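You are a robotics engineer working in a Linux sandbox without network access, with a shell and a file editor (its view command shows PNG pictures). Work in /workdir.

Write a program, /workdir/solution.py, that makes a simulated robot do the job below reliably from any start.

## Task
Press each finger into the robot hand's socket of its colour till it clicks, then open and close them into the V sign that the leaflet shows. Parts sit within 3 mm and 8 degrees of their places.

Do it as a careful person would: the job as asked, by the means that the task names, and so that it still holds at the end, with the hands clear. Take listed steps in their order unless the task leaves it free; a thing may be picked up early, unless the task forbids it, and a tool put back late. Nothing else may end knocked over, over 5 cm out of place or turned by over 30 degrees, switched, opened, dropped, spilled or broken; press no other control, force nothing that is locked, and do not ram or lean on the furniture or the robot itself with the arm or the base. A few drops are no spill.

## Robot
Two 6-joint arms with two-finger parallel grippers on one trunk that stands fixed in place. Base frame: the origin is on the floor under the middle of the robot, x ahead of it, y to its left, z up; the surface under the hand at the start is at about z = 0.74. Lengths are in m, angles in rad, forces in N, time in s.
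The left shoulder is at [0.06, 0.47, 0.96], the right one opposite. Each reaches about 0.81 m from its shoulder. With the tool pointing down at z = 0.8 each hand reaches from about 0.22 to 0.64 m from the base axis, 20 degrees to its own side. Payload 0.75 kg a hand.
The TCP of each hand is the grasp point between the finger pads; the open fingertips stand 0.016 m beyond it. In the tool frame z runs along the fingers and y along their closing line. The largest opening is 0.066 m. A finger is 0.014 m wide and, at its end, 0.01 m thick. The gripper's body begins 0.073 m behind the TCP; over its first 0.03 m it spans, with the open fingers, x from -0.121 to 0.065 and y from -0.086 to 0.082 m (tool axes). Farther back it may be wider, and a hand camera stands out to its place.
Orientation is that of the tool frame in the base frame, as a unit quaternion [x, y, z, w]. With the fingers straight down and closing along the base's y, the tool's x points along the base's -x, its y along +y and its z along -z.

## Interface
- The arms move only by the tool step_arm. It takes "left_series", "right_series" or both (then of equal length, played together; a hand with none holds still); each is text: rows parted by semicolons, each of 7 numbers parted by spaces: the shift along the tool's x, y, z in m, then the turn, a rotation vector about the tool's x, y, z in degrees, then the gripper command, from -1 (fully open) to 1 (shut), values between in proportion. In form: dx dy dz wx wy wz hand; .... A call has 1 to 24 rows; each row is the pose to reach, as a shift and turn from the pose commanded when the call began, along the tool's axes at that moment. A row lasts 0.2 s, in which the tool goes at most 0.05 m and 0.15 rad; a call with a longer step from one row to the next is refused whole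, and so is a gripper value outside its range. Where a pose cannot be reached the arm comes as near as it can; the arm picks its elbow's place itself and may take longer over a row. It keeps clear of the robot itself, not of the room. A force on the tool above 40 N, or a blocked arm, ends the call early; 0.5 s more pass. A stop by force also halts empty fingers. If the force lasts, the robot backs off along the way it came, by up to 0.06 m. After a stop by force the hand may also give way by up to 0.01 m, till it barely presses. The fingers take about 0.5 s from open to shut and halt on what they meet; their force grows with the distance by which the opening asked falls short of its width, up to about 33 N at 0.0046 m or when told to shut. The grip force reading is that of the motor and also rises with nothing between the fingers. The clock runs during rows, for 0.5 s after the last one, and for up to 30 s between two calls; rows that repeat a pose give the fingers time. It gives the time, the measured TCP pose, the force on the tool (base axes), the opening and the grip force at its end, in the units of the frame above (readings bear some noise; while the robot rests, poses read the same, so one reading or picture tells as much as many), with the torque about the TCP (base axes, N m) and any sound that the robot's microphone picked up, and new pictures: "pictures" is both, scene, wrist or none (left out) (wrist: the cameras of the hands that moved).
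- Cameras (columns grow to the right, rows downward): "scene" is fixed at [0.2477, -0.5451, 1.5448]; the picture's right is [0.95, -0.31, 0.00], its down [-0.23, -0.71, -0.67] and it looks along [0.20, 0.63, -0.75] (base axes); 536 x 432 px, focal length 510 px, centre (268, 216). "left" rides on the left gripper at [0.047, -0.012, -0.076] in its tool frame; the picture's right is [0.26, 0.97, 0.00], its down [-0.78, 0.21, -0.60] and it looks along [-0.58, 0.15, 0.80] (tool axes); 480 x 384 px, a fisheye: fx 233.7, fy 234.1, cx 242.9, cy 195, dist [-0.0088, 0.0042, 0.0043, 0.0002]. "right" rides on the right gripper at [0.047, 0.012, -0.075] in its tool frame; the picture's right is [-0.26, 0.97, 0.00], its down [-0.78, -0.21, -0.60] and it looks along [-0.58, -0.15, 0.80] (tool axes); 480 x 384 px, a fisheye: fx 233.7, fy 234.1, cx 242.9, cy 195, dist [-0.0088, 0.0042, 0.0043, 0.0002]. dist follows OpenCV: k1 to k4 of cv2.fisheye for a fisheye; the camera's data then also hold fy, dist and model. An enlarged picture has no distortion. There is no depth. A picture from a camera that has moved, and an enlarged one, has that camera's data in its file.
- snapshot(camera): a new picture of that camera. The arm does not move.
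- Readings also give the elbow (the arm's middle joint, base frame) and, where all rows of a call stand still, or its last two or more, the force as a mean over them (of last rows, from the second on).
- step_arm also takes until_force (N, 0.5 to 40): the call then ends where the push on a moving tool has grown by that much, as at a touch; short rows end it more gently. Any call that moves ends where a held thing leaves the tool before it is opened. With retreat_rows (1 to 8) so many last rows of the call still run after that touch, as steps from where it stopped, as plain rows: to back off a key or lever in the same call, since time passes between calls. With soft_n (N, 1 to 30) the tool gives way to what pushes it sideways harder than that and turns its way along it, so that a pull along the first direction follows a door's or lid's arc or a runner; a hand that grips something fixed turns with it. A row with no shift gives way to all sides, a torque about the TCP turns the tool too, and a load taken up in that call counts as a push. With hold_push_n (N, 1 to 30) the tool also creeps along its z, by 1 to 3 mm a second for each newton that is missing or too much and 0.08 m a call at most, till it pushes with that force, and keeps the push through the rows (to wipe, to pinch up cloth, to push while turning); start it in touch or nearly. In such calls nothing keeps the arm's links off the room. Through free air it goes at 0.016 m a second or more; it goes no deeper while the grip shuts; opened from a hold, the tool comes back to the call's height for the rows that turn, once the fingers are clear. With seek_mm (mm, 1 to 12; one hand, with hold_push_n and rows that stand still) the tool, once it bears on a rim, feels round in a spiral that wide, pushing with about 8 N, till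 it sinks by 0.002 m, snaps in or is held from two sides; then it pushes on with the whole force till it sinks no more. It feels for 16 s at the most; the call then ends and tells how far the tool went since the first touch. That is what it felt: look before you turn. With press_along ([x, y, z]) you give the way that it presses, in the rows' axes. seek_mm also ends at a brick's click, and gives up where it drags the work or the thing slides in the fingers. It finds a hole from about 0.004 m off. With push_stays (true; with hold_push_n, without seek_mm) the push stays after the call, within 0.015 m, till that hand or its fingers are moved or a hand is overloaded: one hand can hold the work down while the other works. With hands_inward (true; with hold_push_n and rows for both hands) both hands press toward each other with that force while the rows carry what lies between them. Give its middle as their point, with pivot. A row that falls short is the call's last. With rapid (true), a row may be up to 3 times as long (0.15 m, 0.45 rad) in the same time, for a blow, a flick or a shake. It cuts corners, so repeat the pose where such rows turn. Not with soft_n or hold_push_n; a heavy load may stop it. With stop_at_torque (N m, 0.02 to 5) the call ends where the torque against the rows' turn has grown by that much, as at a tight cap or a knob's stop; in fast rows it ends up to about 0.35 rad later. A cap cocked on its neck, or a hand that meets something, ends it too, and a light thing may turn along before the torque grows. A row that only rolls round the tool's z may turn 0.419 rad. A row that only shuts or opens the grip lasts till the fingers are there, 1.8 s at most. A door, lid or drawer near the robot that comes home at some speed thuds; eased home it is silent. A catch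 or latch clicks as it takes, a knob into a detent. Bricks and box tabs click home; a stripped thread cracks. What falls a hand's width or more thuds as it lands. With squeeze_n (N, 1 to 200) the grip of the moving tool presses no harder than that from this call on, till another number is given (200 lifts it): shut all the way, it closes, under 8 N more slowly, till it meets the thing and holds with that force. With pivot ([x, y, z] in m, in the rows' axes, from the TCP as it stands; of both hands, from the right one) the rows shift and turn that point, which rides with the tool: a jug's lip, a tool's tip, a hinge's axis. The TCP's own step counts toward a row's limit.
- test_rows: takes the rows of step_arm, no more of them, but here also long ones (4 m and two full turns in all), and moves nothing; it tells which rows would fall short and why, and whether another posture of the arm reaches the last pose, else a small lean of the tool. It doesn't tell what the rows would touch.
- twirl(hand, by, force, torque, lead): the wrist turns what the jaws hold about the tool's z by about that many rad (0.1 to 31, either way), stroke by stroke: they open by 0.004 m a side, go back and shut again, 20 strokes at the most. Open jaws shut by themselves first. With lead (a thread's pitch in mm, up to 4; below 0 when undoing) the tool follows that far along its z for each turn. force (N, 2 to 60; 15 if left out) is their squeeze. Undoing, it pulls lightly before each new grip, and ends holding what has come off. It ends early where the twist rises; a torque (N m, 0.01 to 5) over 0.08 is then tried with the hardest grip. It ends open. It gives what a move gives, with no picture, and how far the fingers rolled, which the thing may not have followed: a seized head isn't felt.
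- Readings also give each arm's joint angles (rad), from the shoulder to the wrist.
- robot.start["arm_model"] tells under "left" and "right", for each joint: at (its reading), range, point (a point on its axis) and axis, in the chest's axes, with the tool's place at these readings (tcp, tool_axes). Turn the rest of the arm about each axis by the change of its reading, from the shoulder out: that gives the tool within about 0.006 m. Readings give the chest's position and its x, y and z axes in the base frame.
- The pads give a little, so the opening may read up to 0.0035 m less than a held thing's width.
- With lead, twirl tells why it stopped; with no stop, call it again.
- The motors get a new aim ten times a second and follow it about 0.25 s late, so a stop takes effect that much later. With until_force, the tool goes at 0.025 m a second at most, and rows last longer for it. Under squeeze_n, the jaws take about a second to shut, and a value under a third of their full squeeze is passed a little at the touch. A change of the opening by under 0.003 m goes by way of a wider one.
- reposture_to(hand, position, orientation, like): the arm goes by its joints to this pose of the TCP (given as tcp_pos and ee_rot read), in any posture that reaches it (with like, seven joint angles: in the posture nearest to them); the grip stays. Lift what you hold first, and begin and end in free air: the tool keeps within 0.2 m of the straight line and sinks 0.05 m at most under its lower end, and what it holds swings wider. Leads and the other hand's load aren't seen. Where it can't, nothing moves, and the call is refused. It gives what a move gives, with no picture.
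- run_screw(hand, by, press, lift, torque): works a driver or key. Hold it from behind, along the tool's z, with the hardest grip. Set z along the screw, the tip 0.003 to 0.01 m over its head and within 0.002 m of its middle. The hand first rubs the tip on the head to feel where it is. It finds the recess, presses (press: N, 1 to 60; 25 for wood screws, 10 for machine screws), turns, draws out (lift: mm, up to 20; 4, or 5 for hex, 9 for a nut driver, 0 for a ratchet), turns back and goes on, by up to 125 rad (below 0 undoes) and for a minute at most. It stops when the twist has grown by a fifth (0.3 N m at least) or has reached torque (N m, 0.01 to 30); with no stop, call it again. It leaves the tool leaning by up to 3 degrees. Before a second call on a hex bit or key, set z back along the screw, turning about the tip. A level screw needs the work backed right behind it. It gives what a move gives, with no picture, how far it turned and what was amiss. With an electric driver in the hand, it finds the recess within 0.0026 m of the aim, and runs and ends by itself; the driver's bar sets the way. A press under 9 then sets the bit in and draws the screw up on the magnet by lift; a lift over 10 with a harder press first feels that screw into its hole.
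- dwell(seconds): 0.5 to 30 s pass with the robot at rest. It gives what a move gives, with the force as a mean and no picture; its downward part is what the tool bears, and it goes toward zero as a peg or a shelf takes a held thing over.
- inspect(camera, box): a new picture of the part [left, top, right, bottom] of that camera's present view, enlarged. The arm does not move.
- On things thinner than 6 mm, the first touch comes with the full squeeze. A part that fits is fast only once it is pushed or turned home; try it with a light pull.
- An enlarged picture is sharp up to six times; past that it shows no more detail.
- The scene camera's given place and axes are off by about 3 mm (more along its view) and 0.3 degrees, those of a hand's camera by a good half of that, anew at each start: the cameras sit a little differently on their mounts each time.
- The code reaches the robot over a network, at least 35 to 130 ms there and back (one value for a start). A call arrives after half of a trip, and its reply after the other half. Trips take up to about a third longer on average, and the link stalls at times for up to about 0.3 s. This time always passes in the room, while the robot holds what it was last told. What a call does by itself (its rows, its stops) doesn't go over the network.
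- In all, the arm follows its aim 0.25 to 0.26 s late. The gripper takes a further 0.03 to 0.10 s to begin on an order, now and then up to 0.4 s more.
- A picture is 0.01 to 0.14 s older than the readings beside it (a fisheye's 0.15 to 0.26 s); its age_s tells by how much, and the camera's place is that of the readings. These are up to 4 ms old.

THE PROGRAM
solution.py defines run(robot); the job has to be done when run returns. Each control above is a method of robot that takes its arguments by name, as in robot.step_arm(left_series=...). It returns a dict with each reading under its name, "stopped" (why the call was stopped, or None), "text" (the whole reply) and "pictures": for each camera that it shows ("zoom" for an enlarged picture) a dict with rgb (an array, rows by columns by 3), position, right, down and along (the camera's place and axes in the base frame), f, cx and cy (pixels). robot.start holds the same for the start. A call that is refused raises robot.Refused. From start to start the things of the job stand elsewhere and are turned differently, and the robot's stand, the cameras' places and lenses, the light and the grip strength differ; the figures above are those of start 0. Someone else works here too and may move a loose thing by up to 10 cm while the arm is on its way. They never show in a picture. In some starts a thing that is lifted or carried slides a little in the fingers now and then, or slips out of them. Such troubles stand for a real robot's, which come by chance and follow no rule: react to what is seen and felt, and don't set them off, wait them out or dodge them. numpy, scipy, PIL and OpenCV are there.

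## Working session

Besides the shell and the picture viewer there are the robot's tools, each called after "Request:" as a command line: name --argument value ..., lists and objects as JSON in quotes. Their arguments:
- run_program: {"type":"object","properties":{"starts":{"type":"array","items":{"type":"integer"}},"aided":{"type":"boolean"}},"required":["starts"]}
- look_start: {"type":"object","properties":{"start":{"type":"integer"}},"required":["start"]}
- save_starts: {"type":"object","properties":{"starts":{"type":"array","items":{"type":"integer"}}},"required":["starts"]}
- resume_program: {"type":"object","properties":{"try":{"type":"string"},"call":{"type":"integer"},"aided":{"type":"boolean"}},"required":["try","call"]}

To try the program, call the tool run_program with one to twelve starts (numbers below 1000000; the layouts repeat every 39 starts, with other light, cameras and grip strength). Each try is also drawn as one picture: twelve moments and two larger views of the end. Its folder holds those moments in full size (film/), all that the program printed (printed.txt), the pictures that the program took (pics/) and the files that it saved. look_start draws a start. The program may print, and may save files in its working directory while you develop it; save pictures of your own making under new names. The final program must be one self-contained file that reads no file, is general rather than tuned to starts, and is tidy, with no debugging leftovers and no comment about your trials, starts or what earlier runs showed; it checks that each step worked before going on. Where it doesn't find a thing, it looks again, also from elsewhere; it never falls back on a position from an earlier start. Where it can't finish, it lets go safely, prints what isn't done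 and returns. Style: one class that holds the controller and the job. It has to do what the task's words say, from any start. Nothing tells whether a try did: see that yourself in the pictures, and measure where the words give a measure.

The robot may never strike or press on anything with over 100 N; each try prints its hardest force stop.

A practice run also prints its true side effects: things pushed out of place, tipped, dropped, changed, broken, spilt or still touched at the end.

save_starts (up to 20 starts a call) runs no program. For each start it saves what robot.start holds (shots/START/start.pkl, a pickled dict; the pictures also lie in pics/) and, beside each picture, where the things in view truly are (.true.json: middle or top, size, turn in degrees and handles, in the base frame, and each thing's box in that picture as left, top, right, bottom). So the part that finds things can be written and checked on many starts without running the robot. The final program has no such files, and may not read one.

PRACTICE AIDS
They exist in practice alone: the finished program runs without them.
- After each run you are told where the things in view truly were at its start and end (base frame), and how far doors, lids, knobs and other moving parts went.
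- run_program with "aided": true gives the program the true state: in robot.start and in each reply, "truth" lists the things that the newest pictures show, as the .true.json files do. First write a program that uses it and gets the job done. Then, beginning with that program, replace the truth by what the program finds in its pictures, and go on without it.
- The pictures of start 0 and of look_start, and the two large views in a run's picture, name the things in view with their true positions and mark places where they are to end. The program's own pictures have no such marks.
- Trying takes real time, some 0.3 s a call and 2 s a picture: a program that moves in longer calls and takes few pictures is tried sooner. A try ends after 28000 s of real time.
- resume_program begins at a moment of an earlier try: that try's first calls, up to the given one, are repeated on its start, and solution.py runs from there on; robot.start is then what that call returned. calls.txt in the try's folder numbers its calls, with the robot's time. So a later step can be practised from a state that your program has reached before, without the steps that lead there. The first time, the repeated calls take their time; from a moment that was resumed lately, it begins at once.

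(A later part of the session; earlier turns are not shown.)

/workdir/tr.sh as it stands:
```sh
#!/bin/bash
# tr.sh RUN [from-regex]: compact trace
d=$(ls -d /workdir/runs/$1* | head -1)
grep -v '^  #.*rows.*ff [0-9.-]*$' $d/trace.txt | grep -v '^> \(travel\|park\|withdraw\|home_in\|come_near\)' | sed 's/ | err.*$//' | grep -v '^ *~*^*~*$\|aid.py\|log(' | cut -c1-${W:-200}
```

Request:
run_program --starts '[77,54,56,69,39,57]' --aided true

```text
start 77: the program ran to its end; ended at 2067 s after 846 calls; force stops 0; side effects: none; picture: runs/030_start77/film.png
truly, at the start (base frame, m): printed robot hand middle [0.568, -0.089, 0.818], turned 89.0 degrees; printed index finger middle [0.339, -0.105, 0.78], turned -80.0 degrees; printed long finger middle [0.363, -0.241, 0.78], turned -80.0 degrees; printed ring finger middle [0.356, -0.196, 0.78], turned -80.0 degrees; printed little finger middle [0.33, -0.06, 0.78], turned -80.0 degrees; printed thumb middle [0.347, -0.15, 0.78], turned -80.0 degrees; index finger tip middle [0.341, -0.117, 0.85], turned to 0.0 degrees (shut 0.0, open 95.0); little finger link middle [0.313, -0.063, 0.795], turned to 85.0 degrees (shut 0.0, open 95.0); index finger link middle [0.34, -0.109, 0.814], turned to 0.0 degrees (shut 0.0, open 95.0); little finger tip middle [0.295, -0.068, 0.782], turned to 85.0 degrees (shut 0.0, open 95.0); ring finger tip middle [0.354, -0.189, 0.852], turned to 0.0 degrees (shut 0.0, open 95.0); thumb tip middle [0.347, -0.15, 0.82], turned to 0.0 degrees (shut 0.0, open 95.0); long finger link middle [0.341, -0.245, 0.795], turned to 85.0 degrees (shut 0.0, open 95.0); ring finger link middle [0.355, -0.193, 0.814], turned to 0.0 degrees (shut 0.0, open 95.0); long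 finger tip middle [0.317, -0.252, 0.777], turned to 85.0 degrees (shut 0.0, open 95.0); finger holder middle [0.355, -0.149, 0.758], turned -80.0 degrees
truly, at the end (base frame, m): printed robot hand middle [0.508, -0.019, 0.818], turned -62.0 degrees; printed index finger middle [0.525, -0.049, 0.9], turned -62.0 degrees; printed long finger middle [0.513, -0.028, 0.9], turned -62.0 degrees; printed ring finger middle [0.502, -0.007, 0.9], turned -61.0 degrees; printed little finger middle [0.491, 0.014, 0.9], turned -61.0 degrees; printed thumb middle [0.517, -0.085, 0.838], turned -62.0 degrees; heater cover middle [0.456, -0.58, 0.818], turned -90.0 degrees; new nozzle middle [0.416, -0.455, 0.766], turned 90.0 degrees; nozzle block middle [0.416, -0.455, 0.753], turned -90.0 degrees; red plug middle [0.386, 0.312, 0.746], turned 180.0 degrees; green plug middle [0.341, 0.285, 0.746], turned 180.0 degrees; yellow plug middle [0.431, 0.277, 0.746], turned 180.0 degrees; blue plug middle [0.476, 0.302, 0.746], turned 180.0 degrees; scrap tray middle [0.556, -0.455, 0.751], turned -90.0 degrees
truly, parts that move: index finger tip turns from 0 (shut) to 95 (open) degrees: 0 at the start, 0 to 0 on the way, 0 at the end; little finger link turns from 0 (shut) to 95 (open) degrees: 85 at the start, 85 to 88.8 on the way, 88.8 at the end; index finger link turns from 0 (shut) to 95 (open) degrees: 0 at the start, 0 to 2 on the way, 2 at the end; little finger tip turns from 0 (shut) to 95 (open) degrees: 85 at the start, 85 to 85.1 on the way, 85.1 at the end; ring finger tip turns from 0 (shut) to 95 (open) degrees: 0 at the start, 0 to 86.2 on the way, 86.2 at the end; thumb tip turns from 0 (shut) to 95 (open) degrees: 0 at the start, 0 to 87.3 on the way,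 87.3 at the end; long finger link turns from 0 (shut) to 95 (open) degrees: 85 at the start, -0 to 86.9 on the way, 0 at the end; ring finger link turns from 0 (shut) to 95 (open) degrees: 0 at the start, 0 to 87.1 on the way, 87.1 at the end
Setback: the red finger slipped out
The hand shows the V sign.

start 54: the program ran to its end; ended at 1625 s after 731 calls; force stops 0; side effects: none; picture: runs/030_start54/film.png
truly, at the start (base frame, m): printed robot hand middle [0.562, 0.018, 0.818], turned 80.0 degrees; printed index finger middle [0.332, -0.138, 0.78], turned -90.0 degrees; printed long finger middle [0.331, -0.276, 0.78], turned -90.0 degrees; printed ring finger middle [0.332, -0.23, 0.78], turned -90.0 degrees; printed little finger middle [0.331, -0.092, 0.78], turned -90.0 degrees; printed thumb middle [0.332, -0.184, 0.78], turned -90.0 degrees; ring finger tip middle [0.332, -0.223, 0.852], turned to 0.0 degrees (shut 0.0, open 95.0); index finger tip middle [0.332, -0.15, 0.85], turned to 0.0 degrees (shut 0.0, open 95.0); little finger link middle [0.313, -0.092, 0.795], turned to 85.0 degrees (shut 0.0, open 95.0); thumb tip middle [0.332, -0.184, 0.82], turned to 0.0 degrees (shut 0.0, open 95.0); ring finger link middle [0.332, -0.227, 0.814], turned to 0.0 degrees (shut 0.0, open 95.0); little finger tip middle [0.295, -0.093, 0.782], turned to 85.0 degrees (shut 0.0, open 95.0); index finger link middle [0.332, -0.142, 0.814], turned to 0.0 degrees (shut 0.0, open 95.0); long finger link middle [0.308, -0.276, 0.795], turned to 85.0 degrees (shut 0.0, open 95.0); green plug middle [0.341, 0.235, 0.746], turned 180.0 degrees; long finger tip middle [0.283, -0.278, 0.777], turned to 85.0 degrees (shut 0.0, open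 95.0)
truly, at the end (base frame, m): printed robot hand middle [0.4, 0.033, 0.818], turned -87.0 degrees; printed index finger middle [0.402, -0.001, 0.9], turned -89.0 degrees; printed long finger middle [0.4, 0.023, 0.9], turned -87.0 degrees; printed ring finger middle [0.399, 0.047, 0.9], turned -86.0 degrees; printed little finger middle [0.398, 0.071, 0.9], turned -87.0 degrees; printed thumb middle [0.379, -0.03, 0.838], turned -86.0 degrees; new nozzle middle [0.416, -0.505, 0.766], turned 90.0 degrees; heater cover middle [0.456, -0.63, 0.818], turned -90.0 degrees; nozzle block middle [0.416, -0.505, 0.753], turned -90.0 degrees; red plug middle [0.386, 0.262, 0.746], turned 180.0 degrees; green plug middle [0.341, 0.235, 0.746], turned 180.0 degrees; finger holder middle [0.335, -0.188, 0.758], turned -90.0 degrees; little finger link middle [0.381, 0.07, 0.915], turned to 88.9 degrees (shut 0.0, open 95.0); little finger tip middle [0.363, 0.067, 0.902], turned to 85.1 degrees (shut 0.0, open 95.0); yellow plug middle [0.431, 0.227, 0.746], turned 180.0 degrees; scrap tray middle [0.556, -0.505, 0.751], turned -90.0 degrees
truly, parts that move: ring finger tip turns from 0 (shut) to 95 (open) degrees: 0 at the start, 0 to 84.4 on the way, 84.4 at the end; index finger tip turns from 0 (shut) to 95 (open) degrees: 0 at the start, 0 to 0 on the way, 0 at the end; little finger link turns from 0 (shut) to 95 (open) degrees: 85 at the start, 85 to 88.9 on the way, 88.9 at the end; thumb tip turns from 0 (shut) to 95 (open) degrees: 0 at the start, 0 to 85.6 on the way, 85.6 at the end; ring finger link turns from 0 (shut) to 95 (open) degrees: 0 at the start, 0 to 87.2 on the way, 87.2 at the end; little finger tip turns from 0 (shut) to 95 (open) degrees: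 85 at the start, 85 to 85.1 on the way, 85.1 at the end; index finger link turns from 0 (shut) to 95 (open) degrees: 0 at the start, 0 to 0 on the way, 0 at the end; long finger link turns from 0 (shut) to 95 (open) degrees: 85 at the start, -0 to 87.3 on the way, 0 at the end
The hand shows the V sign.

start 56: the program ran to its end; ended at 1786 s after 727 calls; force stops 0; side effects: none; picture: runs/030_start56/film.png
truly, at the start (base frame, m): printed robot hand middle [0.516, 0.181, 0.818], turned 8.0 degrees; printed index finger middle [0.525, -0.123, 0.78], turned -67.0 degrees; printed long finger middle [0.579, -0.25, 0.78], turned -67.0 degrees; printed ring finger middle [0.561, -0.207, 0.78], turned -67.0 degrees; printed little finger middle [0.506, -0.081, 0.78], turned -67.0 degrees; printed thumb middle [0.543, -0.165, 0.78], turned -67.0 degrees; index finger tip middle [0.53, -0.134, 0.85], turned to 0.0 degrees (shut 0.0, open 95.0); ring finger tip middle [0.559, -0.201, 0.852], turned to 0.0 degrees (shut 0.0, open 95.0); index finger link middle [0.527, -0.127, 0.814], turned to 0.0 degrees (shut 0.0, open 95.0); little finger link middle [0.49, -0.088, 0.795], turned to 85.0 degrees (shut 0.0, open 95.0); little finger tip middle [0.474, -0.097, 0.782], turned to 85.0 degrees (shut 0.0, open 95.0); thumb tip middle [0.543, -0.165, 0.82], turned to 0.0 degrees (shut 0.0, open 95.0); ring finger link middle [0.56, -0.205, 0.814], turned to 0.0 degrees (shut 0.0, open 95.0); long finger link middle [0.558, -0.259, 0.795], turned to 85.0 degrees (shut 0.0, open 95.0); long finger tip middle [0.536, -0.271, 0.777], turned to 85.0 degrees (shut 0.0, open 95.0); green plug middle [0.341, 0.335, 0.746], turned 180.0 degrees
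truly, at the end (base frame, m): printed robot hand middle [0.455, 0.152, 0.818], turned -85.0 degrees; printed index finger middle [0.458, 0.117, 0.9], turned -83.0 degrees; printed long finger middle [0.456, 0.141, 0.9], turned -85.0 degrees; printed ring finger middle [0.454, 0.165, 0.9], turned -85.0 degrees; printed little finger middle [0.452, 0.189, 0.9], turned -85.0 degrees; printed thumb middle [0.437, 0.087, 0.838], turned -86.0 degrees; heater cover middle [0.456, -0.53, 0.818], turned -90.0 degrees; little finger link middle [0.435, 0.188, 0.915], turned to 88.9 degrees (shut 0.0, open 95.0); new nozzle middle [0.416, -0.405, 0.766], turned 90.0 degrees; little finger tip middle [0.417, 0.184, 0.902], turned to 85.2 degrees (shut 0.0, open 95.0); long finger tip middle [0.455, 0.149, 0.978], turned to 1.4 degrees (shut 0.0, open 95.0); ring finger link middle [0.434, 0.164, 0.916], turned to 83.8 degrees (shut 0.0, open 95.0); nozzle block middle [0.416, -0.405, 0.753], turned -90.0 degrees; ring finger tip middle [0.412, 0.16, 0.902], turned to 90.6 degrees (shut 0.0, open 95.0); green plug middle [0.341, 0.335, 0.746], turned 180.0 degrees; red plug middle [0.386, 0.362, 0.746], turned 180.0 degrees
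truly, parts that move: index finger tip turns from 0 (shut) to 95 (open) degrees: 0 at the start, 0 to 0.8 on the way, 0.8 at the end; ring finger tip turns from 0 (shut) to 95 (open) degrees: 0 at the start, 0 to 90.6 on the way, 90.6 at the end; index finger link turns from 0 (shut) to 95 (open) degrees: 0 at the start, 0 to 2.5 on the way, 0 at the end; little finger link turns from 0 (shut) to 95 (open) degrees: 85 at the start, 85 to 88.9 on the way, 88.9 at the end; little finger tip turns from 0 (shut) to 95 (open) degrees: 85 at the start, 85 to 85.2 on the way, 85.2 at the end; thumb tip turns from 0 (shut) to 95 (open) degrees: 0 at the start, 0 to 85.5 on the way, 85.5 at the end; ring finger link turns from 0 (shut) to 95 (open) degrees: 0 at the start, 0 to 83.8 on the way, 83.8 at the end; long finger link turns from 0 (shut) to 95 (open) degrees: 85 at the start, -0 to 95 on the way, 0 at the end
The hand shows the V sign.

start 69: the program ran to its end; ended at 2087 s after 850 calls; force stops 0; side effects: none; picture: runs/030_start69/film.png
truly, at the start (base frame, m): printed robot hand middle [0.418, 0.193, 0.818], turned 26.0 degrees; printed index finger middle [0.411, -0.124, 0.78], turned -63.0 degrees; printed long finger middle [0.473, -0.247, 0.78], turned -63.0 degrees; printed ring finger middle [0.453, -0.206, 0.78], turned -63.0 degrees; printed little finger middle [0.39, -0.083, 0.78], turned -63.0 degrees; printed thumb middle [0.432, -0.165, 0.78], turned -63.0 degrees; index finger tip middle [0.416, -0.135, 0.85], turned to 0.0 degrees (shut 0.0, open 95.0); ring finger tip middle [0.449, -0.2, 0.852], turned to 0.0 degrees (shut 0.0, open 95.0); index finger link middle [0.413, -0.128, 0.814], turned to 0.0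 degrees (shut 0.0, open 95.0); thumb tip middle [0.432, -0.165, 0.82], turned to 0.0 degrees (shut 0.0, open 95.0); little finger link middle [0.374, -0.091, 0.795], turned to 85.0 degrees (shut 0.0, open 95.0); little finger tip middle [0.358, -0.101, 0.782], turned to 85.0 degrees (shut 0.0, open 95.0); ring finger link middle [0.452, -0.204, 0.814], turned to 0.0 degrees (shut 0.0, open 95.0); finger holder middle [0.439, -0.162, 0.758], turned -63.0 degrees; long finger link middle [0.452, -0.258, 0.795], turned to 85.0 degrees (shut 0.0, open 95.0); long finger tip middle [0.431, -0.271, 0.777], turned to 85.0 degrees (shut 0.0, open 95.0)
truly, at the end (base frame, m): printed robot hand middle [0.392, 0.144, 0.818], turned -82.0 degrees; printed index finger middle [0.397, 0.11, 0.9], turned -82.0 degrees; printed long finger middle [0.393, 0.134, 0.9], turned -82.0 degrees; printed ring finger middle [0.39, 0.157, 0.9], turned -82.0 degrees; printed little finger middle [0.387, 0.181, 0.9], turned -82.0 degrees; printed thumb middle [0.377, 0.079, 0.838], turned -82.0 degrees; heater cover middle [0.406, -0.53, 0.818], turned -90.0 degrees; little finger link middle [0.37, 0.178, 0.913], turned to 95.0 degrees (shut 0.0, open 95.0); new nozzle middle [0.366, -0.405, 0.766], turned 90.0 degrees; long finger tip middle [0.391, 0.141, 0.978], turned to 2.0 degrees (shut 0.0, open 95.0); little finger tip middle [0.351, 0.174, 0.898], turned to 75.6 degrees (shut 0.0, open 95.0); ring finger link middle [0.37, 0.155, 0.915], turned to 87.5 degrees (shut 0.0, open 95.0); nozzle block middle [0.366, -0.405, 0.753], turned -90.0 degrees; ring finger tip middle [0.349, 0.15, 0.899], turned to 89.5 degrees (shut 0.0, open 95.0); red plug middle [0.336, 0.362, 0.746],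 turned 180.0 degrees; long finger link middle [0.393, 0.136, 0.937], turned to 0.0 degrees (shut 0.0, open 95.0)
truly, parts that move: index finger tip turns from 0 (shut) to 95 (open) degrees: 0 at the start, 0 to 0.4 on the way, 0 at the end; ring finger tip turns from 0 (shut) to 95 (open) degrees: 0 at the start, 0 to 89.5 on the way, 89.5 at the end; index finger link turns from 0 (shut) to 95 (open) degrees: 0 at the start, 0 to 0 on the way, 0 at the end; thumb tip turns from 0 (shut) to 95 (open) degrees: 0 at the start, 0 to 83.2 on the way, 83.2 at the end; little finger link turns from 0 (shut) to 95 (open) degrees: 85 at the start, 84.7 to 95 on the way, 95 at the end; little finger tip turns from 0 (shut) to 95 (open) degrees: 85 at the start, 74.9 to 85 on the way, 75.6 at the end; ring finger link turns from 0 (shut) to 95 (open) degrees: 0 at the start, 0 to 87.5 on the way, 87.5 at the end; long finger link turns from 0 (shut) to 95 (open) degrees: 85 at the start, -0 to 95 on the way, 0 at the end
Setback: the yellow finger didn't click
The hand shows the V sign.

start 39: the program ran to its end; ended at 3502 s after 432 calls; force stops 0; side effects: none; picture: runs/030_start39/film.png
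truly, at the start (base frame, m): printed robot hand middle [0.438, 0.141, 0.818], turned -3.0 degrees; printed index finger middle [0.45, -0.131, 0.78], turned -56.0 degrees; printed long finger middle [0.526, -0.245, 0.78], turned -56.0 degrees; printed ring finger middle [0.501, -0.207, 0.78], turned -56.0 degrees; printed little finger middle [0.423, -0.093, 0.78], turned -56.0 degrees; printed thumb middle [0.475, -0.169, 0.78], turned -56.0 degrees; index finger tip middle [0.456, -0.14, 0.85], turned to 0.0 degrees (shut 0.0, open 95.0); index finger link middle [0.452, -0.134, 0.814], turned to 0.0 degrees (shut 0.0, open 95.0); ring finger tip middle [0.497, -0.201, 0.852], turned to 0.0 degrees (shut 0.0, open 95.0); little finger link middle [0.409, -0.102, 0.795], turned to 85.0 degrees (shut 0.0, open 95.0); thumb tip middle [0.475, -0.169, 0.82], turned to 0.0 degrees (shut 0.0, open 95.0); little finger tip middle [0.394, -0.114, 0.782], turned to 85.0 degrees (shut 0.0, open 95.0); ring finger link middle [0.5, -0.205, 0.814], turned to 0.0 degrees (shut 0.0, open 95.0); green plug middle [0.341, 0.335, 0.746], turned 180.0 degrees; yellow plug middle [0.431, 0.327, 0.746], turned 180.0 degrees; finger holder middle [0.482, -0.164, 0.758], turned -56.0 degrees
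truly, at the end (base frame, m): printed robot hand middle [0.408, 0.137, 0.818], turned -78.0 degrees; printed long finger middle [0.526, -0.137, 0.751], turned -107.0 degrees; printed ring finger middle [0.435, 0.044, 0.752], turned 36.0 degrees; printed little finger middle [0.401, 0.174, 0.9], turned -78.0 degrees; printed thumb middle [0.484, -0.257, 0.749], turned -5.0 degrees; heater cover middle [0.456, -0.53, 0.818], turned -90.0 degrees; little finger link middle [0.384, 0.17, 0.913], turned to 95.0 degrees (shut 0.0, open 95.0); little finger tip middle [0.366, 0.164, 0.898], turned to 76.7 degrees (shut 0.0, open 95.0); new nozzle middle [0.416, -0.405, 0.766], turned 90.0 degrees; nozzle block middle [0.416, -0.405, 0.753], turned -90.0 degrees; red plug middle [0.386, 0.362, 0.746], turned 180.0 degrees; green plug middle [0.341, 0.335, 0.746], turned 180.0 degrees; yellow plug middle [0.431, 0.327, 0.746], turned 180.0 degrees; blue plug middle [0.476, 0.352, 0.746], turned 180.0 degrees; thumb tip middle [0.444, -0.254, 0.749], turned to -0.0 degrees (shut 0.0, open 95.0); scrap tray middle [0.556, -0.405, 0.751], turned -90.0 degrees
truly, parts that move: index finger tip turns from 0 (shut) to 95 (open) degrees: 0 at the start, 0 to 0 on the way, -0 at the end; index finger link turns from 0 (shut) to 95 (open) degrees: 0 at the start, 0 to 0 on the way, -0 at the end; ring finger tip turns from 0 (shut) to 95 (open) degrees: 0 at the start, 0 to 0.2 on the way, 0.2 at the end; little finger link turns from 0 (shut) to 95 (open) degrees: 85 at the start, 84.9 to 95 on the way, 95 at the end; thumb tip turns from 0 (shut) to 95 (open) degrees: 0 at the start, 0 to 0 on the way, -0 at the end; little finger tip turns from 0 (shut) to 95 (open) degrees: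 85 at the start, 76.7 to 85.2 on the way, 76.7 at the end; ring finger link turns from 0 (shut) to 95 (open) degrees: 0 at the start, 0 to 4.4 on the way, 4.4 at the end; long finger link turns from 0 (shut) to 95 (open) degrees: 85 at the start, 85 to 89 on the way, 89 at the end
Setback: the right camera doesn't find the holder
Setback: the holder is nowhere to be seen
Setback: the holder is nowhere to be seen
Setback: the holder is nowhere to be seen
Setback: the holder is nowhere to be seen
Setback: the holder is nowhere to be seen
Setback: the holder is nowhere to be seen
Setback: the holder is nowhere to be seen
Setback: the holder is nowhere to be seen
Setback: the holder is nowhere to be seen
Not done: the red finger isn't in its socket; the orange finger isn't in its socket; the green finger isn't in its socket; the yellow finger isn't in its socket

start 57: the program ran to its end; ended at 1502 s after 779 calls; force stops 0; side effects: none; picture: runs/030_start57/film.png
truly, at the start (base frame, m): printed robot hand middle [0.354, -0.066, 0.818], turned 90.0 degrees; printed index finger middle [0.482, -0.119, 0.78], turned -99.0 degrees; printed long finger middle [0.459, -0.255, 0.78], turned -99.0 degrees; printed ring finger middle [0.467, -0.209, 0.78], turned -99.0 degrees; printed little finger middle [0.489, -0.073, 0.78], turned -99.0 degrees; printed thumb middle [0.474, -0.164, 0.78], turned -99.0 degrees; little finger link middle [0.471, -0.07, 0.795], turned to 85.0 degrees (shut 0.0, open 95.0); little finger tip middle [0.453, -0.069, 0.782], turned to 85.0 degrees (shut 0.0, open 95.0); index finger tip middle [0.48, -0.13, 0.85], turned to 0.0 degrees (shut 0.0, open 95.0); yellow plug middle [0.331, 0.177, 0.746],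 turned 180.0 degrees; blue plug middle [0.376, 0.202, 0.746], turned 180.0 degrees; index finger link middle [0.481, -0.123, 0.814], turned to 0.0 degrees (shut 0.0, open 95.0); red plug middle [0.286, 0.212, 0.746], turned 180.0 degrees; green plug middle [0.241, 0.185, 0.746], turned 180.0 degrees; ring finger tip middle [0.468, -0.202, 0.852], turned to 0.0 degrees (shut 0.0, open 95.0); thumb tip middle [0.474, -0.164, 0.82], turned to 0.0 degrees (shut 0.0, open 95.0)
truly, at the end (base frame, m): printed robot hand middle [0.355, -0.066, 0.818], turned 90.0 degrees; printed index finger middle [0.355, -0.031, 0.9], turned 90.0 degrees; printed long finger middle [0.355, -0.055, 0.9], turned 91.0 degrees; printed ring finger middle [0.355, -0.079, 0.9], turned 90.0 degrees; printed little finger middle [0.354, -0.103, 0.9], turned 90.0 degrees; printed thumb middle [0.379, -0.003, 0.838], turned 89.0 degrees; new nozzle middle [0.316, -0.555, 0.766], turned 90.0 degrees; nozzle block middle [0.316, -0.555, 0.753], turned -90.0 degrees; heater cover middle [0.356, -0.68, 0.818], turned -90.0 degrees; scrap tray middle [0.456, -0.555, 0.751], turned -90.0 degrees; little finger link middle [0.371, -0.103, 0.915], turned to 87.4 degrees (shut 0.0, open 95.0); long finger tip middle [0.355, -0.063, 0.978], turned to 1.2 degrees (shut 0.0, open 95.0); little finger tip middle [0.39, -0.102, 0.902], turned to 85.1 degrees (shut 0.0, open 95.0); ring finger link middle [0.375, -0.08, 0.916], turned to 84.0 degrees (shut 0.0, open 95.0); red plug middle [0.286, 0.212, 0.746], turned 180.0 degrees; long finger link middle [0.355, -0.058, 0.937], turned to 0.0 degrees (shut 0.0, open 95.0)
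truly, parts that move: little finger link turns from 0 (shut) to 95 (open) degrees: 85 at the start, 85 to 87.4 on the way, 87.4 at the end; little finger tip turns from 0 (shut) to 95 (open) degrees: 85 at the start, 85 to 85.1 on the way, 85.1 at the end; index finger tip turns from 0 (shut) to 95 (open) degrees: 0 at the start, 0 to 0 on the way, 0 at the end; index finger link turns from 0 (shut) to 95 (open) degrees: 0 at the start, 0 to 0 on the way, 0 at the end; ring finger tip turns from 0 (shut) to 95 (open) degrees: 0 at the start, 0 to 84.1 on the way, 84.1 at the end; thumb tip turns from 0 (shut) to 95 (open) degrees: 0 at the start, 0 to 89.3 on the way, 89.3 at the end; ring finger link turns from 0 (shut) to 95 (open) degrees: 0 at the start, 0 to 84 on the way, 84 at the end; long finger link turns from 0 (shut) to 95 (open) degrees: 85 at the start, -0 to 88.3 on the way, 0 at the end
The hand shows the V sign.
```

```bash
cd /workdir; W=210 ./tr.sh 030_start39 | grep -v "learnt\|toolerr\|^>  *re" | sed -n '1,/nowhere to be seen/p' | grep -n "" | sed -n '8,125p' | cut -c1-215
```

```text
8:  ov005 L hand S share 0.85 n 636 x -5.3 0.3 1.7 -8.3 1.0 -2.8
9:  ov006 L hand S share 0.87 n 1205 x 0.1 0.5 0.2 -1.2 -0.1 1.1
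10:  ov007 L hand S share 0.62 n 911 x 0.1 0.5 0.2 -1.2 -0.1 1.0
11:> locate holder [call 4]
12:> spot_stand right holder [call 4]
13:  #5 snapshot taken
14:  ov008 R holder S share 0.85 n 1094 x 1.0 -2.5 -9.8 3.1 9.5 4.9
15:  ov009 R holder S share 0.92 n 3469 x 0.0 -0.3 -0.2 0.4 0.5 1.1
16:  ov010 R holder S share 0.30 n 1052 x 0.1 0.7 -1.1 3.5 -0.1 -4.8
17:  ov011 L holder S share 0.84 n 2694 x -1.2 1.6 2.5 6.9 3.9 -1.0
18:  ov012 L holder S share 0.27 n 794 x 0.2 4.7 0.5 10.8 1.8 -6.7
19:  ov013 R hand S share 0.83 n 1491 x -0.0 -0.8 -0.2 -1.1 -2.1 -2.3
20:  ov014 R hand S share 0.53 n 671 x 0.3 -0.6 0.1 -0.3 1.0 -4.0
21:> foresee [call 17]
22:   better 6.9 cost 0.0 slides 0 [0.43 0.15] -3 blue red or 3.7 ye 0.3 or 2.5
23:   better 4.4 cost 3.4 slides 1 [0.4  0.15] -90 blue red ye 0.4 gr 0.7
24:foresee 4.44264728634321 ['blue', 'yellow', 'green', 'red', 'orange'] [(array([0.4 , 0.15]), -90)]
25:> move_hand [call 17]
26:  ov015 L hand S share 0.84 n 1270 x -0.3 -0.2 0.1 0.4 0.5 -1.4
27:  ov016 L hand  share 0.89 n 1486 x 0.1 0.1 0.0 -0.1 0.1 -0.3
28:  ov017 L hand  share 0.88 n 1562 x -0.0 0.0 0.0 0.0 0.0 -0.1
29:  ov018 L hand  share 0.86 n 1639 x 0.1 -0.2 0.2 0.3 0.0 -0.1
30:  ov019 L hand  share 0.85 n 1715 x -0.3 0.2 -0.2 0.3 -0.2 0.2
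31:> let_go left 0.048 [call 39]
32:  ov020 L hand S share 0.84 n 1566 x -0.3 -0.0 12.1 0.3 -2.6 -0.7
33:  ov021 L hand S share 0.61 n 792 x -0.0 -0.1 12.1 1.3 -2.4 -1.7
34:plan blue 5.3 Rk0x-10>Le2x50 2s
35:> pick blue [call 46]
36:> take blue right [call 48]
37:  ov022 R holder S share 0.81 n 1729 x 0.2 -0.4 0.1 -3.2 -1.0 -1.3
38:  ov023 R holder  share 0.76 n 1343 x -0.2 0.2 -0.2 -0.1 -0.4 0.4
39:  ov024 R holder  share 0.78 n 1340 x -0.2 -0.0 0.2 -0.0 -0.1 -0.6
40:  ov025 R holder+blue  share 0.81 n 1393 blu 0.78 x -0.3 -0.2 -0.1 0.2 0.1 -0.5 -0.1 0.3 0.1 -0.0 -0.2 0.5 0.0 -0.4
41:       blue holder bends [85.  84.6] true [85.0, 85.0]
42:  ov026 R holder+blue  share 0.79 n 1433 blu 0.77 x -0.3 -0.2 -0.2 -0.0 -0.2 -0.2 -0.4 0.2 0.1 -0.0 -0.1 0.3 0.1 -0.1
43:       blue holder bends [85.1 84.5] true [85.0, 85.0]
44:  ov027 R holder+blue  share 0.77 n 1393 blu 0.75 x 0.0 -0.3 -0.1 0.0 0.2 -0.3 -0.1 0.2 0.2 0.0 -0.1 0.3 0.2 0.1
45:       blue holder bends [85.2 84.6] true [85.0, 85.0]
46:  ov028 R holder+blue  share 0.76 n 1205 blu 0.70 x 0.3 0.6 0.2 -0.4 0.3 0.4 0.2 -0.9 -0.2 -0.1 0.0 -0.3 1.3 0.3
47:       blue holder bends [86.5 84.9] true [85.0, 85.0]
48:  ov029 R holder+blue  share 0.79 n 1391 blu 0.66 x -0.1 0.0 0.2 0.3 -0.4 0.2 -0.2 0.2 0.1 -0.3 0.1 -0.1 -0.1 -0.5
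49:       blue holder bends [86.4 84.4] true [85.0, 85.0]
50:  ov030 R holder+blue  share 0.81 n 1444 blu 0.72 x 0.2 0.2 -0.1 0.4 -0.2 0.0 0.2 -0.1 0.0 -0.3 -0.1 0.1 0.3 -0.4
51:       blue holder bends [86.7 84. ] true [85.0, 85.0]
52:  ov031 R holder+blue  share 0.74 n 1203 blu 0.67 x 0.2 0.2 0.1 -0.5 0.1 0.3 0.2 -0.5 -0.2 0.1 0.1 -0.3 -0.0 0.1
53:       blue holder bends [86.7 84.1] true [85.0, 85.0]
54:> check_hold blue [call 90]
55:  ov032 R blue S share 0.62 n 396 blu 0.61 x 0.8 0.9 0.4 -0.2 0.4 0.5 0.1 0.0
56:  ov033 R blue S share 0.65 n 419 blu 0.65 x 2.6 -0.8 0.5 0.6 0.5 -0.6 0.6 0.1
57:       blue right bends [86.8 84.1] true [85.1, 85.0]
58:plan blue 3.5 Rheld>Le2x51 1s
59:> pass_on blue [call 91]
60:  #93 t=263 R rows 21 p [ 0.389  -0.0162  0.9756] F [2.9, 7.8, -1.5] w 18.8 ff 27.0 heard: thud, thud, thud
61:> check_hold blue [call 94]
62:  ov034 R blue S share 0.62 n 354 blu 0.61 x -0.1 -1.7 -0.1 0.3 -0.0 1.5 -0.6 -0.1
63:  ov035 R blue S share 0.66 n 387 blu 0.65 x 2.6 -0.4 0.1 0.0 0.2 0.1 -0.0 0.1
64:       blue right bends [86.2 84. ] true [84.9, 85.0]
65:> take blue left [call 95]
66:  ov036 L right S share 0.77 n 457 x 2.6 1.8 1.2 -1.2 -1.4 -3.1
67:  ov037 L right  share 0.70 n 528 x -1.2 0.2 0.9 0.3 0.2 -0.3
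68:  ov038 L right S share 0.75 n 578 x -1.7 -0.6 0.5 0.1 0.3 0.1
69:  ov039 L right  share 0.76 n 624 x 0.1 0.5 -0.2 -0.8 0.1 1.4
70:  ov040 L right+blue  share 0.78 n 646 blu 0.77 x 0.1 -0.0 0.0 0.6 0.3 0.3 0.1 0.3 0.2 0.1 0.0 0.1 -1.3 2.0
71:       blue right bends [84.9 86. ] true [85.0, 85.0]
72:  ov041 L right+blue  share 0.76 n 677 blu 0.75 x 0.0 0.0 0.1 -0.4 0.2 -0.1 0.4 0.1 -0.1 -0.0 -0.1 -0.0 0.1 0.0
73:       blue right bends [85. 86.] true [85.0, 85.0]
74:  ov042 L right+blue  share 0.70 n 741 blu 0.69 x 0.0 0.0 0.1 -0.2 -0.4 0.2 0.3 0.0 0.0 -0.0 0.0 -0.0 0.9 -1.1
75:  ov043 L right+blue S share 0.72 n 763 blu 0.72 x 0.2 -0.2 0.2 -0.9 -0.4 1.2 0.3 1.1 0.1 0.1 0.0 -0.2 2.6 -1.5
76:       blue right bends [85.9 84.9] true [85.0, 85.0]
77:> let_go right [call 111]
78:> check_hold blue [call 114]
79:  ov044 L blue S share 0.75 n 786 blu 0.74 x 0.2 -0.4 0.0 0.2 0.1 -0.6 0.5 0.1
80:       blue left bends [86.4 85. ] true [85.0, 85.1]
81:plan blue 0.7 Lheld 0s
82:> set_in blue [call 115]
83:  ov045 L hand S share 0.90 n 387 x 0.0 -0.1 0.9 1.2 -0.5 0.7
84:  ov046 L hand  share 0.89 n 394 x -0.0 0.1 0.2 0.1 0.2 -0.3
85:  ov047 L hand  share 0.91 n 456 x 0.0 -0.2 -0.1 -0.1 -0.2 0.0
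86:> check_hold blue [call 126]
87:  ov048 L blue S share 0.75 n 790 blu 0.74 x -0.2 -0.9 0.2 0.0 0.0 0.8 -0.9 -0.3
88:       blue left bends [85.5 84.7] true [84.9, 85.1]
89:  ov049 L hand+blue  share 0.79 n 1150 blu 0.71 x -0.1 -0.0 -0.0 0.1 -0.3 0.3 -0.0 -0.2 -0.1 -0.1 0.1 0.0 0.1 -0.1
90:       blue left bends [85.5 84.6] true [84.9, 85.2] seat ([ 0.5  2.  39.3] mm, [-0.9  0.2 -0.5] deg) peg [ 0.4  1.8 25.3] T [-0.  2. 39.]
91:  ov050 L hand+blue  share 0.82 n 1372 blu 0.72 x 0.0 0.2 0.1 0.1 0.6 -0.5 0.0 -0.0 -0.0 -0.0 0.0 0.0 0.1 -0.1
92:       blue left bends [85.6 84.6] true [84.9, 85.2] seat ([ 0.6  0.2 28.9] mm, [-0.  -0.1  0.4] deg) peg [ 0.6  0.1 14.9] T [-1. -0. 29.]
93:> watch right [call 130]
94:  ov051 R right+hand S share 0.84 n 815 x 0.3 0.2 -0.3 5.6 2.0 0.8
95:  ov052 LR hand+blue+right  share 0.77 n 2591 blu 0.66 x -0.0 -0.2 -0.1 -0.1 -0.2 0.8 0.0 -0.4 0.1 -0.2 -0.1 0.0 0.3 0.0 0.0 -0.2 -0.1 -0.0 -0.1 1.5
96:       blue left bends [85.9 84.6] true [84.9, 85.2] seat ([-0.9 -0.4 25.5] mm, [-0.5  0.5  0.2] deg) peg [-1.  -0.5 11.5] T [-2. -1. 26.]
97:  ov053 LR hand+blue+right  share 0.80 n 2729 blu 0.70 x 0.0 0.0 0.0 -0.2 0.0 -0.2 0.0 -0.1 0.0 -0.0 0.0 -0.0 -0.0 0.1 -0.1 0.0 0.1 -0.1 -0.6 -0.3
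98:       blue left bends [85.9 84.7] true [84.9, 85.2] seat ([ 0.1 -0.1 18.8] mm, [-0.4  0.2  0.1] deg) peg [ 0.  -0.2  4.8] T [-1. -0. 19.]
99:  ov054 LR hand+blue+right  share 0.80 n 2660 blu 0.70 x -0.1 -0.0 0.0 0.1 0.0 -0.1 -0.1 -0.0 -0.0 0.0 0.0 -0.1 0.0 0.1 -0.0 -0.0 -0.2 0.4 0.0 0.0
100:       blue left bends [86.  84.8] true [84.9, 85.2] seat ([ 0.2 -1.1 12.5] mm, [ 0.1 -0.1 -0.3] deg) peg [ 0.3 -1.1 -1.5] T [-1. -1. 13.]
101:  ov055 LR hand+blue+right  share 0.80 n 2615 blu 0.69 x -0.1 -0.0 -0.1 -0.0 0.1 0.0 0.0 0.6 -0.0 0.2 0.0 -0.0 -0.2 -0.0 -0.0 -0.1 -0.1 -0.1 0.2 0.0
102:       blue left bends [85.7 84.8] true [84.9, 84.5] seat ([ 0.1 -0.5  8.4] mm, [ 0.7  0.3 -0.1] deg) peg [ 0.  -0.3 -5.6] T [-1. -1.  9.]
103:  ov056 LR hand+blue+right  share 0.80 n 2607 blu 0.68 x 0.0 0.0 -0.1 0.2 -0.1 -0.2 -0.0 0.2 0.0 0.0 0.0 -0.0 -0.3 -0.0 0.0 0.0 -0.1 0.2 -0.2 -0.1
104:       blue left bends [85.4 84.7] true [85.6, 84.5] seat ([0.7 0.4 2.9] mm, [ 0.4 -0.3  0.2] deg) peg [  0.7   0.5 -11.1] T [-1. -0.  3.]
105:> press blue [call 149]
106:  #153 t=365 L rows 3 p [0.3451 0.1667 0.8749] F [-3.1, -1.7, 9.0] w 16.2 ff 27.1 heard: snap
107:  ov057 LR hand+blue+right  share 0.75 n 2400 blu 0.53 x -0.1 -0.0 0.0 0.3 -0.0 -0.0 0.3 0.1 0.2 0.8 -0.1 -0.6 0.4 -1.6 -0.1 -0.0 0.0 0.2 -0.0 0.0
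108:       blue left bends [85.8 83.1] true [95.0, 76.7] seat ([ 0.6  0.7 -3.7] mm, [ 0.8 -0.3 -0. ] deg) peg [  0.7   0.9 -17.7] T [-2.  1.  0.]
109:> let_go left [call 156]
110:plan yellow 6.4 Rk1x-5>Le2x80 2s
111:> pick yellow [call 159]
112:> take yellow right [call 162]
113:  ov058 R holder S share 0.06 n 45 x 0.3 -0.3 0.7 -1.8 17.8 -0.1
114:  ov059 R holder S share 0.09 n 55 x -1.9 -7.9 4.7 -26.2 25.7 48.1
115:SETBACK Traceback (most recent call last):
116:  File "SOL", line 1620, in come_near
117:    self.look([side], carry(base, focus), {anchor: (3, 7)}, search=True)
118:    r=Job.look(s,eyes,focus,loose,search); side=eyes[0]
119:  File "SOL", line 1471, in look
120:    raise Setback("the %s camera doesn't find the %s" % (eyes[0], " and ".join(loose)))
121:aid.Setback: the right camera doesn't find the holder
122:> take_stock hand [call 168]
123:  ov060 L hand S share 0.63 n 1406 x 0.1 -0.2 0.0 -0.5 0.3 -1.3
124:  ov061 L hand S share 0.46 n 688 x 0.1 -0.1 -0.3 -0.1 0.3 -1.9
125:> take_stock holder [call 173]
```

View /workdir/runs/030_start39/film.png

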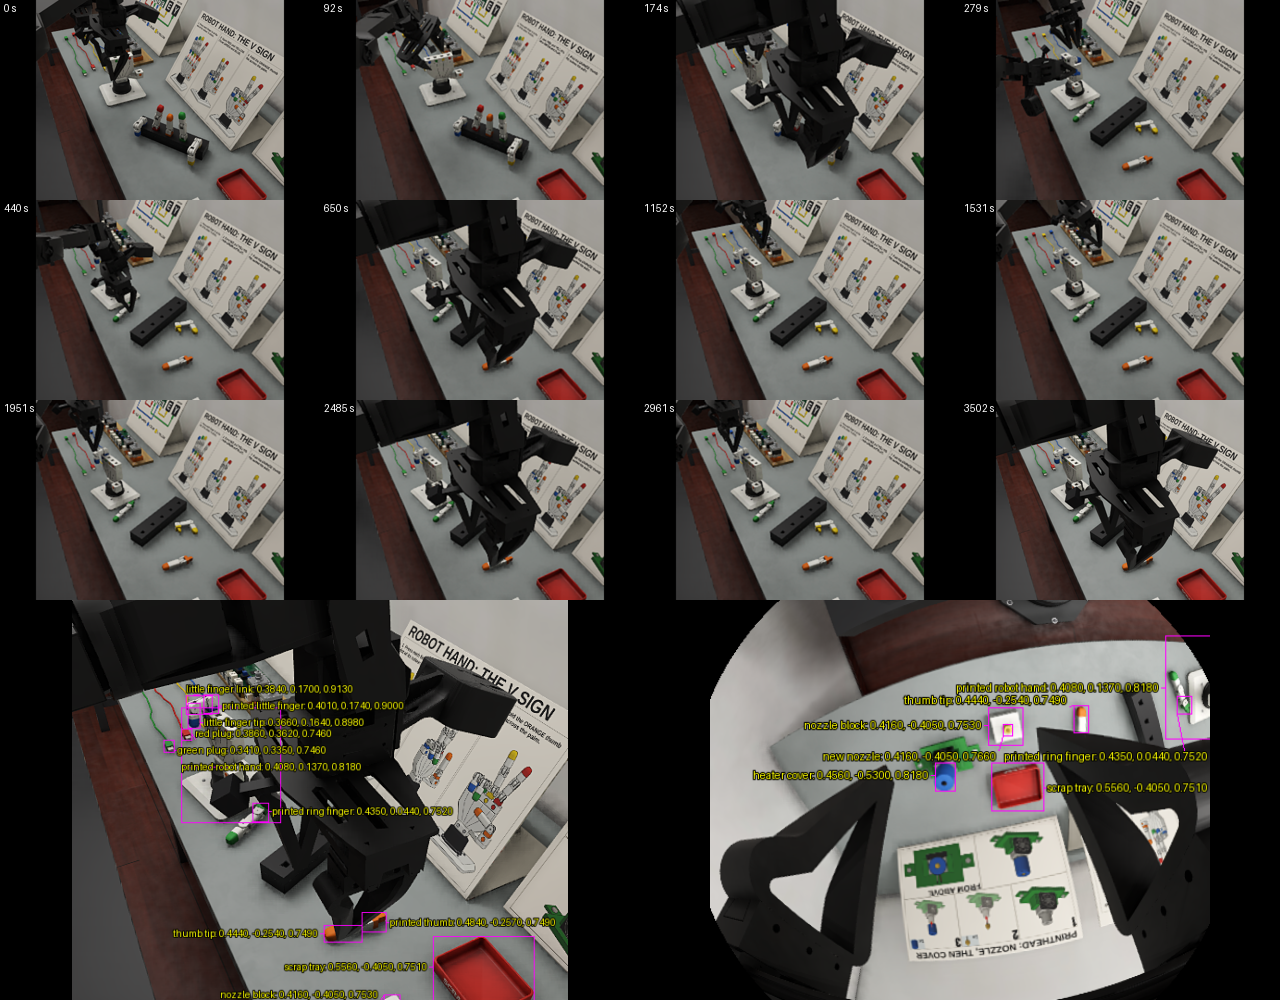

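```bash
cd /workdir; grep -E "^  #(7[5-9]|8[0-9]|9[0-3]) |ov03[0-3]|^> " runs/030_start39/trace.txt | sed -n '/#75 /,/#93 /p' | cut -c1-140; python - <<'E'
import cv2,numpy as np
ims=[cv2.resize(cv2.imread('/workdir/runs/030_start39/ov%03d.jpg'%n),(560,560)) for n in (25,31,32)]
cv2.imwrite('/workdir/tmp/m.jpg',np.hstack(ims))
E
```

```text
  #75 t=235 R rows 2 p [ 0.4248 -0.0817  0.801 ] F [7.9, 9.7, -2.1] w 29.1 ff 0.0
  #76 t=236 R rows 2 p [ 0.4247 -0.0809  0.7969] F [-4.7, -4.7, 0.9] w 29.1 ff 0.1
  #78 t=237 R rows 2 p [ 0.4228 -0.081   0.8027] F [5.2, 7.3, -2.3] w 29.1 ff 0.0
  #79 t=238 R rows 2 p [ 0.4259 -0.0829  0.7964] F [-6.7, -8.5, 1.3] w 29.1 ff 0.0
  #80 t=239 R rows 2 p [ 0.4238 -0.0807  0.8015] F [8.1, 8.3, -3.5] w 29.1 ff 0.1
  #81 t=240 R rows 2 p [ 0.4245 -0.0804  0.8005] F [1.9, 2.5, 1.7] w 29.1 ff 0.1
  ov030 R holder+blue  share 0.81 n 1444 blu 0.72 x 0.2 0.2 -0.1 0.4 -0.2 0.0 0.2 -0.1 0.0 -0.3 -0.1 0.1 0.3 -0.4 | err 0.2 0.3 0.1 0.2 0.2 
  #83 t=242 R rows 2 p [ 0.4229 -0.0835  0.797 ] F [2.1, 1.8, 1.4] w 29.1 ff 0.1
  #84 t=243 R rows 2 p [ 0.4251 -0.0816  0.7973] F [-7.0, -8.4, 1.2] w 29.1 ff 0.1
  #85 t=244 R rows 2 p [ 0.4249 -0.0807  0.8044] F [8.2, 10.0, -1.6] w 29.1 ff 0.0
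  #86 t=245 R rows 2 p [ 0.4234 -0.083   0.7961] F [-7.4, -7.5, 1.0] w 29.1 ff 0.0
  ov031 R holder+blue  share 0.74 n 1203 blu 0.67 x 0.2 0.2 0.1 -0.5 0.1 0.3 0.2 -0.5 -0.2 0.1 0.1 -0.3 -0.0 0.1 | err 0.3 0.3 0.1 0.3 0.3 0
  #88 t=247 R rows 2 p [ 0.4228 -0.0823  0.7961] F [-0.6, 0.1, 4.5] w 19.1 ff 27.1
  #89 t=248 R rows 6 p [ 0.4223 -0.0829  0.8161] F [0.5, -0.2, -8.7] w 18.8 ff 26.9
> withdraw right [call 89]
  #90 t=250 R rows 3 p [ 0.4201 -0.0811  0.8352] F [-0.6, 0.1, -9.8] w 18.9 ff 27.3
> check_hold blue [call 90]
  ov032 R blue S share 0.62 n 396 blu 0.61 x 0.8 0.9 0.4 -0.2 0.4 0.5 0.1 0.0 | err 1.0 1.1 0.3 0.2 0.1 0.4 1.3 0.8 0.6s
  ov033 R blue S share 0.65 n 419 blu 0.65 x 2.6 -0.8 0.5 0.6 0.5 -0.6 0.6 0.1 | err 0.7 1.2 0.3 0.2 0.1 0.4 1.6 1.3 1.0s
> pass_on blue [call 91]
> park left [call 91]
> travel right [call 91]
  #92 t=258 R rows 21 p [ 0.4495 -0.0763  0.9918] F [4.5, 8.0, 0.2] w 18.8 ff 26.5
  #93 t=263 R rows 21 p [ 0.389  -0.0162  0.9756] F [2.9, 7.8, -1.5] w 18.8 ff 27.0 heard: thud, thud, thud
```

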